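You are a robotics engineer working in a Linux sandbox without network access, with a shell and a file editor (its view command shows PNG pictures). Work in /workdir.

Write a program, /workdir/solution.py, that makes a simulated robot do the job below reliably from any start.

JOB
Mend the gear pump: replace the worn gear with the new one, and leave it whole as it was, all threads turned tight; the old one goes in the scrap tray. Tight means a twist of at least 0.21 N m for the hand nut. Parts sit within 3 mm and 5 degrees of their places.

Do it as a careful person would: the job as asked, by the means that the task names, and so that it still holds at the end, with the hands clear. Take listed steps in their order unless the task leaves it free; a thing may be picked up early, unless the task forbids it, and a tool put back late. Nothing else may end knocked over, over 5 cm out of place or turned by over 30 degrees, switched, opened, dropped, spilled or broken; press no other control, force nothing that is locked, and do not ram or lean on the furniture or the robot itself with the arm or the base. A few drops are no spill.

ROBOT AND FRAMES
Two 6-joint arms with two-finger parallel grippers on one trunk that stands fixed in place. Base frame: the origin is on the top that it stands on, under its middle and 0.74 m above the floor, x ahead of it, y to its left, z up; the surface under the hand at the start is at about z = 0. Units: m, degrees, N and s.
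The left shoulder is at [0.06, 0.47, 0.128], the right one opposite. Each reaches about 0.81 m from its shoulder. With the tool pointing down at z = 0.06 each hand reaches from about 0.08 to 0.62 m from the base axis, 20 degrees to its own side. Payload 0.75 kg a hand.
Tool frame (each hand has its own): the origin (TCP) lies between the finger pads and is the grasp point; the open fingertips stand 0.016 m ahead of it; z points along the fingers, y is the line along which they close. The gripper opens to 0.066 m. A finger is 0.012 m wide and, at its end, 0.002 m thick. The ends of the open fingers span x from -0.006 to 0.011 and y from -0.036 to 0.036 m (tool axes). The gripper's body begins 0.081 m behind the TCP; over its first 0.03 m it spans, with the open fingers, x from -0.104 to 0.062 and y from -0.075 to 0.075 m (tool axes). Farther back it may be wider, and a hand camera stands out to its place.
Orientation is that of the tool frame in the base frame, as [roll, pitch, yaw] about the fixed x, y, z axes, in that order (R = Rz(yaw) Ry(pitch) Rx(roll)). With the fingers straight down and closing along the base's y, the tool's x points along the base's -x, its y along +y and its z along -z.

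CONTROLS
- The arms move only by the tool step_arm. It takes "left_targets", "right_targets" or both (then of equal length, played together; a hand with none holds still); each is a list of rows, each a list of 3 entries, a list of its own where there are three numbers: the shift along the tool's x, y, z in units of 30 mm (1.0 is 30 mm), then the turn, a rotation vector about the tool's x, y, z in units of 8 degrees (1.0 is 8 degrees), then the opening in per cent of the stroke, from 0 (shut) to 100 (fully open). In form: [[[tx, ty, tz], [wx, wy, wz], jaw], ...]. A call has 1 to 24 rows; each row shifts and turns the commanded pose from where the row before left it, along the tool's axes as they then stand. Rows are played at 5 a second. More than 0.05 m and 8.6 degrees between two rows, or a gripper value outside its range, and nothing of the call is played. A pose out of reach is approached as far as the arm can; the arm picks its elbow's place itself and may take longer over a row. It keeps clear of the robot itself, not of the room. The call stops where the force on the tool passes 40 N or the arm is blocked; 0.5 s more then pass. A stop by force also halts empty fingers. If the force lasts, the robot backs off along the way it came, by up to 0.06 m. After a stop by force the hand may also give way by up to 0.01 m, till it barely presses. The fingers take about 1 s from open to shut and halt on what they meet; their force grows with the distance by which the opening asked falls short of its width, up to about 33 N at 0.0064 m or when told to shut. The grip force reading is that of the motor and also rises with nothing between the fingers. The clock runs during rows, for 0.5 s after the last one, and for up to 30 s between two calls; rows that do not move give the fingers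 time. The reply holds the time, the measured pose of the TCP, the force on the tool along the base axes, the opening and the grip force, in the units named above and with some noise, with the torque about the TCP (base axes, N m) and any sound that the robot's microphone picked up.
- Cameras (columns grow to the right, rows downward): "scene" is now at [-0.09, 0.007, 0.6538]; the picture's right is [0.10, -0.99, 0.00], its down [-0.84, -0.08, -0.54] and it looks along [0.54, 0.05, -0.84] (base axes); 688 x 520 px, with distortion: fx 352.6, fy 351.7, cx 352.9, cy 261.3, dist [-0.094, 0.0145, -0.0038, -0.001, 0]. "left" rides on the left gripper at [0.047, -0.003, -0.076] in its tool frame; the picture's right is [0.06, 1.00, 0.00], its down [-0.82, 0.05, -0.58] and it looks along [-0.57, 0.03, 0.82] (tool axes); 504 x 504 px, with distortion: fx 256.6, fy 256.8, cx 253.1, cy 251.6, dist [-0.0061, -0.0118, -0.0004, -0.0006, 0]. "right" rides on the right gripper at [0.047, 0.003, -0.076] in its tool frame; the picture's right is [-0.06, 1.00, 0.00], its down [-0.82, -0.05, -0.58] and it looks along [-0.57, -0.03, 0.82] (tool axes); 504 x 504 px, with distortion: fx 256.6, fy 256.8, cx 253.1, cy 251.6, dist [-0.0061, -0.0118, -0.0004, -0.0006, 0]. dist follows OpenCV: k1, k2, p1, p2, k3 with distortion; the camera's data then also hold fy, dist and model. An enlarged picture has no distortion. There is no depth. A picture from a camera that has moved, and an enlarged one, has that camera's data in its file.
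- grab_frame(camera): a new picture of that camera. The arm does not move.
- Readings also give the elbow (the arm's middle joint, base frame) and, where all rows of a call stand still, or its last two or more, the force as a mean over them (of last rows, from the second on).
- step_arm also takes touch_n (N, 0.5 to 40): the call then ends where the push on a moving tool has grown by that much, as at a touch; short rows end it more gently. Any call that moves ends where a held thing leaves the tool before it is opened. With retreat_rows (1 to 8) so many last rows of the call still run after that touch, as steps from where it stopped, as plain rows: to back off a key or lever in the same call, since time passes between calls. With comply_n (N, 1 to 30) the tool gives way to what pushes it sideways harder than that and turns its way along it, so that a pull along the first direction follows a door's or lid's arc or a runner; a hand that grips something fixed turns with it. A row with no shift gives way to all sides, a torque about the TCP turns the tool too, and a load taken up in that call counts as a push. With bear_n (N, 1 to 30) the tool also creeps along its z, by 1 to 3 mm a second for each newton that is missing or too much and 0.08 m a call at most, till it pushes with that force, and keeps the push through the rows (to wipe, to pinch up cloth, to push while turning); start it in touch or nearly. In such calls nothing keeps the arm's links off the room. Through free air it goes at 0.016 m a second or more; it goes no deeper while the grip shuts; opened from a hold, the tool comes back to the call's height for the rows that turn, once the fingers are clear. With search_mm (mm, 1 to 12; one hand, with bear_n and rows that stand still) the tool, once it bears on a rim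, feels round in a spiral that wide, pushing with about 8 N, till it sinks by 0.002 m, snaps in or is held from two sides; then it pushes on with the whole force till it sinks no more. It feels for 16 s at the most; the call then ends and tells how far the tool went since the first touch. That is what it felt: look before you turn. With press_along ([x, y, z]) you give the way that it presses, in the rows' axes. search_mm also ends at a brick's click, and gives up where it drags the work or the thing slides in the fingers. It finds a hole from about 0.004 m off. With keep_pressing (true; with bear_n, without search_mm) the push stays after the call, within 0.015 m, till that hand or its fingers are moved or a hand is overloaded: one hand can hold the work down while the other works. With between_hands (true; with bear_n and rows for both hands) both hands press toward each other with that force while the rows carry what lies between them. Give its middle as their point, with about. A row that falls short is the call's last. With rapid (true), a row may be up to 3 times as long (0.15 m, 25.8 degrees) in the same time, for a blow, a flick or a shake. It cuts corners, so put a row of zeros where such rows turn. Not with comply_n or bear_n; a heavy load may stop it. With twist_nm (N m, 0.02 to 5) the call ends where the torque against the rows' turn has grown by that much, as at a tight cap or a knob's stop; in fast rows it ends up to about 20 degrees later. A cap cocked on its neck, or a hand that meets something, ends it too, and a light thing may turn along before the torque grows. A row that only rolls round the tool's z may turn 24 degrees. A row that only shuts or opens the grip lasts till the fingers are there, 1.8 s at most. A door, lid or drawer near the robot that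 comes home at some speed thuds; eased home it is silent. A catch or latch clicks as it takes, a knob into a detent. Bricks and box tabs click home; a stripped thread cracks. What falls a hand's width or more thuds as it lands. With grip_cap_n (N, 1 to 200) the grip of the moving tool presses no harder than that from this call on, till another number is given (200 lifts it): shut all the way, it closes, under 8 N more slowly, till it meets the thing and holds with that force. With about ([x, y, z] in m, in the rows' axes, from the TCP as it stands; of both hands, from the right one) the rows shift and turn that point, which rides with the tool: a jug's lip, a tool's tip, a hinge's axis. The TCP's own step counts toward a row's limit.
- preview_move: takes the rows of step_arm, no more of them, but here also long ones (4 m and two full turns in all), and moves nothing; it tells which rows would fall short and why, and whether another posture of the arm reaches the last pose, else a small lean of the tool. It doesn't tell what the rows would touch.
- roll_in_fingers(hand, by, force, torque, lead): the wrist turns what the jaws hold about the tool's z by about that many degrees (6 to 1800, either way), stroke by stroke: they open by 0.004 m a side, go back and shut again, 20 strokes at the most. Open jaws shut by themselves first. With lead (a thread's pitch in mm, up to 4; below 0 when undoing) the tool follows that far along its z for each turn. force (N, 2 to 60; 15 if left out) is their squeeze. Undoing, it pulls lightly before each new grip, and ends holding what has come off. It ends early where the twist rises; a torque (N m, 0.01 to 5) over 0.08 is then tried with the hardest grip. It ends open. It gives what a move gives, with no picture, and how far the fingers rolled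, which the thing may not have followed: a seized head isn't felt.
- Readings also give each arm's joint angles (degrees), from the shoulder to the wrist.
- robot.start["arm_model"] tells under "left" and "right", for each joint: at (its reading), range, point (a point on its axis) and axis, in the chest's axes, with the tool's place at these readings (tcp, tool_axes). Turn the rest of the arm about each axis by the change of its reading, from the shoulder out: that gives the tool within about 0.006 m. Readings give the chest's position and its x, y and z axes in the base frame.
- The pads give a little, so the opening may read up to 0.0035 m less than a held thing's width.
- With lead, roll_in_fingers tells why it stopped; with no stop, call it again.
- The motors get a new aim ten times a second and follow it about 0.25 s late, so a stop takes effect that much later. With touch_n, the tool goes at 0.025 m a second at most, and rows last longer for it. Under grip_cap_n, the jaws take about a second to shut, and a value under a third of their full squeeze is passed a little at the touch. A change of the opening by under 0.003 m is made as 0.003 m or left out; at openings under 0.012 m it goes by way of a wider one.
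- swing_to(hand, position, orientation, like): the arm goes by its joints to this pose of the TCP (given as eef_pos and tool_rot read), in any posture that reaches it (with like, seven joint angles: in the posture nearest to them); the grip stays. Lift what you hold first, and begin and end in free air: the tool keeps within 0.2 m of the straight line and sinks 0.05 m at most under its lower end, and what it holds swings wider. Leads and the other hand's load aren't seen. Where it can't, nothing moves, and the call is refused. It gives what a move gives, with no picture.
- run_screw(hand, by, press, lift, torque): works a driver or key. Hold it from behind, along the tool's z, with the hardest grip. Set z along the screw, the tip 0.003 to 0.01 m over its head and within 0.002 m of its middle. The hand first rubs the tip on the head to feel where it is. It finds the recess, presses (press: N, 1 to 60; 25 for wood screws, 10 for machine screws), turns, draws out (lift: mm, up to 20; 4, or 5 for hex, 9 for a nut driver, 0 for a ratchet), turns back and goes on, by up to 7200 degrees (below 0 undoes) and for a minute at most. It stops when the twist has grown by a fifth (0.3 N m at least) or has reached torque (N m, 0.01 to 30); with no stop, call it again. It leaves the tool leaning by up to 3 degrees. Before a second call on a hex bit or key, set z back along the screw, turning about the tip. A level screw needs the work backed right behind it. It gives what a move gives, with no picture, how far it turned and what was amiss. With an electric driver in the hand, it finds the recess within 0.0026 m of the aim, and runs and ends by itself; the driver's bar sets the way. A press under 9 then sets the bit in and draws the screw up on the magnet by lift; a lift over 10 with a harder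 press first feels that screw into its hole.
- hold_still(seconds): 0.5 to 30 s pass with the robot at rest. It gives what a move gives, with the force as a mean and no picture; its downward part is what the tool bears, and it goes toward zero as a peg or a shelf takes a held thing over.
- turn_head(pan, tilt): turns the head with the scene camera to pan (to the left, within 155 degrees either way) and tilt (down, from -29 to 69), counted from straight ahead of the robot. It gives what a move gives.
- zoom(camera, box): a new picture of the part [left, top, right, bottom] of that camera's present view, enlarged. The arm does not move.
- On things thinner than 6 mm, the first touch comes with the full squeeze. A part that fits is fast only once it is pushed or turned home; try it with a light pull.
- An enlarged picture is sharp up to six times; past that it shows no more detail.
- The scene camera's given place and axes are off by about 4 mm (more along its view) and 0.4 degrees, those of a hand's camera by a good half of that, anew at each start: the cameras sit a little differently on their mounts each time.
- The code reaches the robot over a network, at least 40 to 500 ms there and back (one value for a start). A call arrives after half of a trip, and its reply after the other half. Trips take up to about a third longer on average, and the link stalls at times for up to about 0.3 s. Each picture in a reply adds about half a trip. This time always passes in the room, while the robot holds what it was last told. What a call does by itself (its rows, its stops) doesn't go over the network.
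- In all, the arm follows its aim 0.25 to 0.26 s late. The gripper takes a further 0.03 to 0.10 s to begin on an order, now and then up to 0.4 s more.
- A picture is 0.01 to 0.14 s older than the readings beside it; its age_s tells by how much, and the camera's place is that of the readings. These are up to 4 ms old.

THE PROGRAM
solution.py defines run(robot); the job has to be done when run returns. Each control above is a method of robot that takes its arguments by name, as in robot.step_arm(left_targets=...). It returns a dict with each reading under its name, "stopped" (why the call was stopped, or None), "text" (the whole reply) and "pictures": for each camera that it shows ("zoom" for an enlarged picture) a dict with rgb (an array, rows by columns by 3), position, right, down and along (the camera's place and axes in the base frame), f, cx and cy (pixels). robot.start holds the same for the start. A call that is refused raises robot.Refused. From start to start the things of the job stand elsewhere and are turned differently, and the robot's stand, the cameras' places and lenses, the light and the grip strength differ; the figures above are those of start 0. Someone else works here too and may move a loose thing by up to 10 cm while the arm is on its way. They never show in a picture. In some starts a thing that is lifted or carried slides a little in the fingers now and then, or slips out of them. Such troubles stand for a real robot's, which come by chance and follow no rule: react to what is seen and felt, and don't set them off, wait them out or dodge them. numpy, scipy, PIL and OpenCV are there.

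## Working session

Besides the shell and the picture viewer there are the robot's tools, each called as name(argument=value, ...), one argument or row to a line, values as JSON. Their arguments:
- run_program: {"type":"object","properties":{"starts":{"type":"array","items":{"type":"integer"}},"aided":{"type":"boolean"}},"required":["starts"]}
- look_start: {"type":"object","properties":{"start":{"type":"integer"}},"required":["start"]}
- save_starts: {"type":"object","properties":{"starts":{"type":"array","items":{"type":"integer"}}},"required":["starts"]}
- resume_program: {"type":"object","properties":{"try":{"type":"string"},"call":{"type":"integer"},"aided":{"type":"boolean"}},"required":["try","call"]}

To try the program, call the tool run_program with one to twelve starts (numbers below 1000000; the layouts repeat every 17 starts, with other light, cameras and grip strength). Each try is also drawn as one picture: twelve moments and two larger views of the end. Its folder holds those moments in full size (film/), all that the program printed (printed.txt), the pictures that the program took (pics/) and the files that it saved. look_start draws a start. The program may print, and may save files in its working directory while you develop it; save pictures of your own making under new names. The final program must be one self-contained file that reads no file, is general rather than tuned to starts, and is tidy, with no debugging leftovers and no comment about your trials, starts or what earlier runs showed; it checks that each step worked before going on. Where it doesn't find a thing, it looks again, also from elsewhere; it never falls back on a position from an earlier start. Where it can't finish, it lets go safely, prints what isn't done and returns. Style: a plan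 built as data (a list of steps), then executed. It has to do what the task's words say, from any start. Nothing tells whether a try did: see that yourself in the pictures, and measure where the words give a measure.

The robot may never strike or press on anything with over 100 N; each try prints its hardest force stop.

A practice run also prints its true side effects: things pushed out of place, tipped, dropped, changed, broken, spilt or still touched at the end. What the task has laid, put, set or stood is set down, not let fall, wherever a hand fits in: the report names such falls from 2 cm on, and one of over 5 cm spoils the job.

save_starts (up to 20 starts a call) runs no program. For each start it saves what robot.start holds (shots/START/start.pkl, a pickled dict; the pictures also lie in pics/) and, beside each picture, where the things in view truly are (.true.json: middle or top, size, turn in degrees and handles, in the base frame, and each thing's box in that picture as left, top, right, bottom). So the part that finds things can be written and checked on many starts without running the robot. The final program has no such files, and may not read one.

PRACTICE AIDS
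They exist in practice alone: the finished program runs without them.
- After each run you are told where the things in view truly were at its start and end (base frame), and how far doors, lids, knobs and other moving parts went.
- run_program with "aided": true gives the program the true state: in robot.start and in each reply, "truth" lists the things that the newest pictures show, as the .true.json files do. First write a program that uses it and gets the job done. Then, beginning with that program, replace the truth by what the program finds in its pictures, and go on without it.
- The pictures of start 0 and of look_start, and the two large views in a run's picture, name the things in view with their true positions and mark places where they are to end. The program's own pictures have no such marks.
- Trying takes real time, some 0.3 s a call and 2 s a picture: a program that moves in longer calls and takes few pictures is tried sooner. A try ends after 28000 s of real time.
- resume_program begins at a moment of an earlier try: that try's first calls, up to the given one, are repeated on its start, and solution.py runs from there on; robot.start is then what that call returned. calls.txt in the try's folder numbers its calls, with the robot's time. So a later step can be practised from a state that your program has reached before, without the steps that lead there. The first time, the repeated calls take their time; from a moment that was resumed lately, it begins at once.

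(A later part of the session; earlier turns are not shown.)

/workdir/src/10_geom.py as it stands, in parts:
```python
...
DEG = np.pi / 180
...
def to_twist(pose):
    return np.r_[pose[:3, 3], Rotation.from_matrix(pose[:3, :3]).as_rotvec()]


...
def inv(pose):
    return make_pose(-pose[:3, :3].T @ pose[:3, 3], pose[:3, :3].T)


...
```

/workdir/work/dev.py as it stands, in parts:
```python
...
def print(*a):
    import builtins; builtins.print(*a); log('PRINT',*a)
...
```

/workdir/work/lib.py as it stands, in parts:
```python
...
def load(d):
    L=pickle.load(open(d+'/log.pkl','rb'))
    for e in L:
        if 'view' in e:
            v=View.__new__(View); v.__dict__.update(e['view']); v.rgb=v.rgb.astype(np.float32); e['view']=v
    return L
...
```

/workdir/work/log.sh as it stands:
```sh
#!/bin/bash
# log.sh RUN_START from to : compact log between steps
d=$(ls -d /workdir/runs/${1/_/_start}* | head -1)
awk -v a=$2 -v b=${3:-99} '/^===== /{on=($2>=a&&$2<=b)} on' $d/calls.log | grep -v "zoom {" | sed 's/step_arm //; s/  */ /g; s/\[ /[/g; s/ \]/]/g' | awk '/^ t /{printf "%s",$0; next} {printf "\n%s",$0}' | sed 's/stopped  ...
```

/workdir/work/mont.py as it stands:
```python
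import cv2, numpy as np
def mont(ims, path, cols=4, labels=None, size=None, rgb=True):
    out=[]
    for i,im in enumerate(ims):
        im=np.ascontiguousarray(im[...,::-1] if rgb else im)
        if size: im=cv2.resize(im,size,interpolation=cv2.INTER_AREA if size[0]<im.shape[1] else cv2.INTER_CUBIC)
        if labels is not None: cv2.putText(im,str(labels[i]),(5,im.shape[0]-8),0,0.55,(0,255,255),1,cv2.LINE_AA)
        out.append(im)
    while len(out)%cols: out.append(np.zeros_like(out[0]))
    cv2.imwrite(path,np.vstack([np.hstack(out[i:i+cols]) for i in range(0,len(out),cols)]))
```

```bash
cd /workdir && head -8 runs/017_start1/printed.txt | cut -c1-900; cat > work/t22.py <<'E'
import sys; sys.path.insert(0,'/workdir/work')
from lib import *
import pickle
np.set_printoptions(precision=2,suppress=True,linewidth=170)
for s in (1,3):
    D=pickle.load(open(f'/workdir/runs/017_start{s}/data.pkl','rb'))
    L=[];T=[];tags=[]
    for d in D:
        lead=np.linalg.solve(d['J'],to_twist(inv(d['reading'])@d['command']))/DEG
        R=d['reading'][:3,:3]; tau=d['J'].T@np.r_[R.T@d['F'],R.T@d['M']]
        L.append(lead);T.append(tau);tags.append(d['tag'])
    L,T,tags=np.array(L),np.array(T),np.array(tags)
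    a=tags=='a'
    K=[np.polyfit(T[a,j],L[a,j],1) for j in range(6)]
    print('slope deg/Nm',np.array(K)[:,0],'K',1/np.array(K)[:,0]/DEG,'bias',np.array(K)[:,1])
    R=L-np.array([np.polyval(K[j],T[:,j]) for j in range(6)]).T
    for t in ['a','swing','b','touch','c','d','e','f']:
        m=tags==t; print(t.ljust(6),R[m].mean(0),R[m].std(0),'tau range',T[m].min(0),T[m].max(0))
E
python3 work/t22.py
```

```text
step 0 find the pump ok call 6 t 5.3 real 15
   checkpoint 1 at call 7
{'stopped': None, 'text': 'every row is in reach', 'every row is in reach': ''}
{'stopped': None, 'text': 'left hand would fall short: row 1 (row 1: joint 5 at its end (1 is at the shoulder); short by 0.882 m and 0.0 degrees; no clear posture reaches the last pose from here)', 'left hand would fall short': 'row 1 (row 1: joint 5 at its end (1 is at the shoulder); short by 0.882 m and 0.0 degrees; no clear posture reaches the last pose from here)'}
t: 30.4
left_eef_pos: [0.2671, 0.1642, 0.0579]
left_tool_rot: [-178.6, -0.6, 89.5]
left_contact_force: [0.6, -1.2, 2.0]
slope deg/Nm [-0.31  0.36 -0.1  -0.42  0.04  0.62] K [-187.39  157.67 -591.92 -137.45 1480.27   92.86] bias [ 0.02 -0.74  0.    0.34 -0.12 -0.13]
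a      [ 0.  0.  0.  0. -0.  0.] [0.07 0.35 0.16 0.11 0.2  0.2 ] tau range [-0.5  -0.59 -4.68 -0.36 -3.21 -0.08] [0.39 1.83 4.46 0.3  2.33 0.08]
swing  [-0.01  0.84 -0.27 -0.3   0.13  0.15] [0.01 0.14 0.06 0.   0.09 0.02] tau range [-0.01 -1.54 -1.59  0.02 -0.34 -0.04] [ 0.1  -0.85 -1.    0.03 -0.28  0.04]
b      [-0.05 -0.36 -0.25 -0.25  0.13  0.14] [0.08 0.73 0.16 0.13 0.2  0.17] tau range [-0.47 -1.34 -3.67 -0.35 -2.76 -0.09] [0.51 1.91 3.96 0.21 1.88 0.06]
touch  [ 0.01  0.99 -0.18 -0.31  0.79  0.19] [0. 0. 0. 0. 0. 0.] tau range [ 0.16 -0.44 -0.54 -0.1  -0.24 -0.03] [ 0.16 -0.44 -0.54 -0.1  -0.24 -0.03]
c      [-0.09  0.49 -0.3  -0.26  0.83  0.26] [0.09 0.77 0.17 0.21 0.24 0.27] tau range [-0.63 -1.67 -4.78 -0.32 -2.88 -0.07] [0.29 1.95 3.69 0.09 1.6  0.08]
d      [-0.01  0.15 -0.08 -0.3  -0.12  0.05] [0.13 0.3  0.13 0.19 0.25 0.18] tau range [-0.29 -0.74 -4.6  -0.28 -2.88 -0.09] [0.69 1.95 3.78 0.16 2.15 0.01]
e      [-0.03 -0.1  -0.33 -0.25  0.18 -0.01] [0.09 0.51 0.2  0.16 0.28 0.17] tau range [-0.42 -1.26 -3.34 -0.24 -2.   -0.06] [0.46 1.68 3.99 0.1  2.25 0.03]
f      [ 0.02 -0.07 -0.26 -0.41  0.12  0.26] [0.11 0.53 0.09 0.16 0.25 0.29] tau range [-0.47 -0.92 -4.15 -0.44 -2.83 -0.05] [0.4  1.27 4.04 0.28 2.56 0.05]
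slope deg/Nm [-0.67  0.35 -0.1  -0.03 -0.01  2.76] K [  -84.93   164.84  -569.79 -2049.7  -5269.77    20.76] bias [ 0.16 -0.33 -0.08 -0.18 -0.15  0.2 ]
a      [-0. -0. -0.  0. -0.  0.] [0.15 0.25 0.08 0.14 0.22 0.16] tau range [-0.41 -0.77 -4.02 -0.27 -2.18 -0.05] [0.28 1.23 4.15 0.24 2.36 0.06]
swing  [-0.4   0.06 -0.16  0.27  0.04 -0.39] [0.05 0.03 0.05 0.1  0.08 0.05] tau range [-0.32 -0.34 -1.91 -0.18 -1.06  0.01] [-0.32 -0.25 -1.12 -0.17 -0.52  0.02]
b      [-0.25 -0.48 -0.19  0.29  0.08 -0.38] [0.18 0.59 0.13 0.15 0.19 0.42] tau range [-0.5  -0.64 -2.96 -0.42 -2.02 -0.11] [0.51 1.7  2.32 0.45 1.11 0.09]
touch  [-0.2   0.3   0.14  0.22  0.3  -0.54] [0. 0. 0. 0. 0. 0.] tau range [-0.03  0.14  0.87  0.04 -0.05  0.04] [-0.03  0.14  0.87  0.04 -0.05  0.04]
c      [-0.38  0.16 -0.04  0.26 -0.42 -0.5 ] [0.14 0.45 0.14 0.21 0.28 0.4 ] tau range [-0.35 -0.73 -3.76 -0.23 -2.05 -0.05] [0.3  1.16 4.39 0.13 1.82 0.07]
d      [-0.01 -0.16 -0.01  0.03 -0.5   0.41] [0.26 0.37 0.15 0.18 0.22 0.45] tau range [-0.18 -0.41 -3.78 -0.29 -1.83 -0.08] [0.42 1.26 4.27 0.19 2.37 0.03]
e      [-0.2  -0.4  -0.22  0.3   0.2  -0.31] [0.25 0.51 0.14 0.25 0.21 0.48] tau range [-0.45 -0.98 -3.64 -0.32 -1.7  -0.05] [0.51 1.54 3.8  0.33 1.52 0.06]
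f      [ 0.01 -0.53 -0.14  0.23  0.17 -0.01] [0.19 0.42 0.07 0.17 0.23 0.17] tau range [-0.36 -0.8  -4.22 -0.4  -2.84 -0.06] [0.44 1.18 4.63 0.4  2.65 0.05]
```

```bash
cd /workdir && grep -B1 -A1 swing runs/017_start1/calls.txt; cat > work/t22.py <<'E'
import sys; sys.path.insert(0,'/workdir/work')
from lib import *
import pickle
np.set_printoptions(precision=2,suppress=True,linewidth=170)
for s in (1,3):
    D=pickle.load(open(f'/workdir/runs/017_start{s}/data.pkl','rb'))
    L=[];W=[];tags=[]
    for d in D:
        lead=np.linalg.solve(d['J'],to_twist(inv(d['reading'])@d['command']))/DEG
        R=d['reading'][:3,:3]; J=d['J']
        W.append(np.r_[J[:3].T@(R.T@d['F']),J[3:].T@(R.T@d['M'])])
        L.append(lead);tags.append(d['tag'])
    L,W,tags=np.array(L),np.array(W),np.array(tags)
    g=np.isin(tags,['b','e','swing'])
    print('start',s,'lead range',L[g].min(0),L[g].max(0))
    for j in range(6):
        print(j,'corr',np.array([np.corrcoef(W[g,k],L[g,j])[0,1] for k in range(12)]))
    for t in ['a','swing','b','touch','c','d','e','f']:
        m=tags==t; print(t.ljust(6),np.sort(L[m],0)[0],np.sort(L[m],0)[-1])
E
python3 work/t22.py
```

```text
21 29.3 s preview_move
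22 30.4 s swing_to
23 32.0 s step_arm
--
54 82.9 s step_arm
55 83.9 s swing_to
56 85.5 s step_arm
start 1 lead range [-0.2  -1.8  -0.81 -0.14 -0.45 -0.48] [ 0.18 -0.13  0.23  0.39  0.39  0.3 ]
0 corr [-0.63 -0.06 -0.01 -0.61  0.01 -0.07 -0.13  0.04  0.04  0.38  0.04  0.15]
1 corr [ 0.15 -0.27  0.37  0.07  0.57 -0.56  0.01  0.16  0.16 -0.06  0.16  0.01]
2 corr [-0.37 -0.81 -0.82 -0.19 -0.72  0.7   0.19  0.52  0.52  0.11  0.52 -0.15]
3 corr [-0.05 -0.06  0.13 -0.11  0.19 -0.2   0.47  0.31  0.31 -0.59  0.31 -0.46]
4 corr [ 0.58  0.53  0.32  0.51  0.2  -0.15 -0.46 -0.66 -0.66  0.05 -0.66  0.41]
5 corr [ 0.01 -0.03  0.06  0.02  0.08 -0.08 -0.07  0.06  0.06  0.34  0.06  0.08]
a      [-0.12 -1.36 -0.36  0.07 -0.45 -0.35] [ 0.24 -0.01  0.59  0.52  0.38  0.32]
swing  [-0.01 -0.35 -0.18  0.02 -0.09 -0.03] [ 0.   -0.32 -0.11  0.02  0.09  0.07]
b      [-0.19 -1.8  -0.75 -0.14 -0.22 -0.34] [ 0.11 -0.19  0.2   0.29  0.34  0.3 ]
touch  [-0.01  0.09 -0.12  0.06  0.66  0.04] [-0.01  0.09 -0.12  0.06  0.66  0.04]
c      [-0.15 -1.31 -1.   -0.16  0.3  -0.33] [0.23 0.78 0.3  0.52 0.98 0.6 ]
d      [-0.19 -1.06 -0.6  -0.27 -0.61 -0.44] [0.24 0.13 0.32 0.28 0.17 0.14]
e      [-0.2  -1.62 -0.81 -0.13 -0.45 -0.48] [ 0.18 -0.13  0.23  0.39  0.39  0.11]
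f      [-0.21 -1.71 -0.78 -0.43 -0.31 -0.53] [ 0.18 -0.05  0.24  0.22  0.42  0.58]
start 3 lead range [-0.57 -1.2  -0.94 -0.37 -0.35 -0.87] [0.26 0.14 0.22 0.42 0.55 0.54]
0 corr [-0.52 -0.15 -0.09 -0.55 -0.02  0.12  0.15  0.19  0.19  0.08  0.19 -0.16]
1 corr [-0.1  -0.3   0.16 -0.1   0.52 -0.46  0.42  0.25  0.25 -0.27  0.25 -0.41]
2 corr [-0.22 -0.84 -0.91 -0.23 -0.81  0.79 -0.13  0.68  0.68  0.39  0.68  0.14]
3 corr [ 0.25  0.12  0.19  0.29  0.21 -0.25  0.3  -0.09 -0.09 -0.35 -0.09 -0.27]
4 corr [ 0.12  0.68  0.57  0.12  0.37 -0.36 -0.2  -0.7  -0.7  -0.08 -0.7   0.18]
5 corr [-0.38 -0.24 -0.17 -0.42 -0.08  0.15  0.31  0.38  0.38 -0.13  0.38 -0.34]
a      [-0.22 -0.66 -0.45 -0.44 -0.56 -0.13] [0.45 0.47 0.35 0.06 0.17 0.52]
swing  [-0.07 -0.38 -0.09 -0.01 -0.19 -0.19] [ 0.02 -0.36 -0.08  0.2  -0.03 -0.1 ]
b      [-0.39 -1.2  -0.66 -0.09 -0.35 -0.77] [-0.03  0.14  0.22  0.3   0.27  0.2 ]
touch  [-0.02  0.02 -0.03  0.03  0.15 -0.24] [-0.02  0.02 -0.03  0.03  0.15 -0.24]
c      [-0.5  -0.77 -0.6  -0.25 -0.89 -1.01] [ 0.16  0.55  0.35  0.36 -0.12  0.23]
d      [-0.53 -0.82 -0.63 -0.45 -0.87 -0.05] [ 0.44  0.46  0.36  0.15 -0.33  1.17]
e      [-0.57 -1.18 -0.94 -0.37 -0.21 -0.87] [ 0.26 -0.06  0.09  0.42  0.55  0.54]
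f      [-0.15 -1.59 -0.65 -0.21 -0.35 -0.07] [ 0.35 -0.22  0.17  0.41  0.4   0.39]
```

```bash
cd /workdir && work/log.sh 015_5 0 99 | grep -E "twist|hold_still|STOP|TRUE|recog" | cut -c1-200 | tail -42; tail -5 runs/015_start5/printed.txt | cut -c1-300
```

```text
7 hold_still {'seconds': 0.5} t 8.5 (20) F [-1.3 0.6 5.6] M [0.28 0.18 0.02] open 66.0 grip 0.0 q5 44.9 tip [0.12 -3.19 149.] yaw 90.5 tilt [-0.11 -2.09]
 recognise left nut True
 TRUE hand nut [46. -0. 84.] yaw -180.0 tilt 0 [0.075, 0.092]
 TRUE hand nut [-46. -0. 84.] yaw -180.0 tilt 0 [0.075, 0.092]
 recognise left nut True
 TRUE hand nut [46. -0. 84.] yaw -180.0 tilt 0 [0.075, 0.092]
 TRUE hand nut [-46. -0. 84.] yaw -180.0 tilt 0 [0.075, 0.092]
31 {'twist_nm': 0.35} rows 16 d [0. 0. 0.] w [0. 0. 150.] jaw 0.0 t 40.3 (178) F [-1.8 1.7 0.3] M [-0.05 0.08 -0.48] open 27.9 grip 32.7 q5 55.2 tip [46.45 -1.11 83.47] yaw 109.7 tilt [0.08 0.19]
 STOP row 15 (left hand): the torque grew by the amount asked
32 hold_still {'seconds': 0.5} t 41.6 (192) F [-1.1 1.2 0.] M [-0.11 0.01 -0.35] open 27.9 grip 33.6 q5 55.6 tip [46.45 -1.12 83.47] yaw 110.1 tilt [0.07 0.19]
33 {'twist_nm': 4} rows 1 d [0. 0. 0.] w [0. 0. 2.] jaw 0.0 t 42.6 (203) F [0.9 -2.3 3.6] M [0.48 0.24 0.11] open 27.9 grip 32.8 q5 55.4 tip [46.51 -1.06 83.46] yaw 110.1 tilt [-0.08 0.35]
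34 {'twist_nm': 4} rows 1 d [0. 0. 0.] w [0. 0. 2.] jaw 0.0 t 43.6 (213) F [-2.7 2. -0.3] M [-0.23 -0.1 0.48] open 27.9 grip 33.4 q5 55.2 tip [46.5 -1.07 83.45] yaw 110.0 tilt [-0.17 0.31]
35 {'twist_nm': 4} rows 1 d [0. 0. 0.] w [0. 0. 2.] jaw 0.0 t 44.7 (224) F [1.5 -2.7 3.8] M [0.32 0.2 0.48] open 27.9 grip 32.6 q5 53.2 tip [46.4 -1.03 83.45] yaw 108.0 tilt [-0.16 0.44]
36 {'twist_nm': 4} rows 1 d [0. 0. 0.] w [0. 0. 2.] jaw 0.0 t 45.7 (235) F [-5.3 1.7 -1.2] M [-0.23 -0.36 0.62] open 28.2 grip 32.8 q5 51.6 tip [46.29 -0.82 83.44] yaw 106.5 tilt [-0.22 0.44]
37 {'twist_nm': 4} rows 1 d [0. 0. 0.] w [0. 0. 2.] jaw 0.0 t 46.7 (246) F [-1.2 -2.5 5.3] M [0.09 -0.18 0.63] open 28.2 grip 33.1 q5 49.3 tip [46.18 -0.68 83.43] yaw 104.4 tilt [-0.28 0.55]
38 {'twist_nm': 4} rows 1 d [0. 0. 0.] w [0. 0. 2.] jaw 0.0 t 47.7 (257) F [-2.7 -2.4 -0.4] M [-0.06 -0.29 0.68] open 28.2 grip 32.5 q5 47.4 tip [46.17 -0.48 83.43] yaw 102.4 tilt [-0.33 0.56]
39 {'twist_nm': 4} rows 1 d [0. 0. 0.] w [0. 0. 2.] jaw 0.0 t 48.8 (267) F [1.3 -4.5 5.9] M [0.08 -0.25 0.64] open 28.2 grip 33.3 q5 45.1 tip [46.03 -0.21 83.51] yaw 100.4 tilt [-0.5 0.76]
40 {'twist_nm': 4} rows 1 d [0. 0. 0.] w [0. 0. 2.] jaw 0.0 t 49.8 (278) F [-0.2 -2.4 1.9] M [-0.2 -0.12 0.75] open 28.4 grip 33.1 q5 43.6 tip [45.97 0.07 83.52] yaw 98.7 tilt [-0.34 0.71]
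41 {'twist_nm': 4} rows 1 d [0. 0. 0.] w [0. 0. 2.] jaw 0.0 t 50.8 (288) F [1.6 -2.3 7.9] M [-0.06 -0.12 0.77] open 28.4 grip 32.9 q5 42.0 tip [45.88 0.58 83.42] yaw 97.0 tilt [-0.29 0.74]
42 {'twist_nm': 4} rows 1 d [0. 0. 0.] w [0. 0. 2.] jaw 0.0 t 51.8 (300) F [-2.3 -1.9 8.] M [0.07 -0.27 0.62] open 28.6 grip 32.7 q5 39.6 tip [45.87 1.12 83.31] yaw 94.5 tilt [-0.32 0.88]
43 {'twist_nm': 4} rows 1 d [0. 0. 0.] w [0. 0. 2.] jaw 0.0 t 52.9 (311) F [-2.1 -2. 7.8] M [-0.02 -0.28 0.65] open 28.6 grip 33.1 q5 37.6 tip [45.99 1.43 83.41] yaw 92.5 tilt [-0.26 0.91]
44 {'twist_nm': 4} rows 1 d [0. 0. 0.] w [0. 0. 2.] jaw 0.0 t 53.9 (321) F [-3.8 0.6 7.5] M [-0.05 -0.21 0.67] open 28.6 grip 32.9 q5 35.6 tip [46. 1.94 83.41] yaw 90.4 tilt [-0.19 0.95]
45 {'twist_nm': 4} rows 1 d [0. 0. 0.] w [0. 0. 2.] jaw 0.0 t 54.9 (331) F [-5.5 1. 6.5] M [0.23 -0.15 0.51] open 28.4 grip 33.3 q5 32.7 tip [46.24 2.78 83.5] yaw 87.4 tilt [-0.08 1.09]
46 {'twist_nm': 4} rows 1 d [0. 0. 0.] w [0. 0. 2.] jaw 0.0 t 55.9 (340) F [-5.7 0.4 2.1] M [0.08 -0.18 0.74] open 28.4 grip 32.7 q5 31.9 tip [46.25 2.88 83.5] yaw 86.7 tilt [-0.05 1.1]
47 {'twist_nm': 4} rows 8 d [0. 0. 0.] w [0. 0. 40.] jaw 0.0 t 58.4 (364) F [-10.4 5.9 13.4] M [-0.05 -0.37 0.83] open 27.1 grip 32.9 q5 -8.0 tip [50.66 5.52 83.09] yaw 47.1 tilt [0.66 2.09]
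 recognise left nut True
 TRUE hand nut [46. -0. 83.] yaw -215.0 tilt 0 [0.075, 0.092]
 TRUE hand nut [-46. -0. 84.] yaw -180.0 tilt 0 [0.075, 0.092]
right_elbow: [0.018, -0.47, 0.431]
left joints allow a turn about the tool's z of: [160.0, -180.0]
chest position: [0.0002, -0.0001, 0.1281]
chest axes: [[1.0, 0.0, 0.0002], [0.0, 1.0, 0.0001], [-0.0002, -0.0001, 1.0]]
head pan, tilt: [31.3, 56.6]
```

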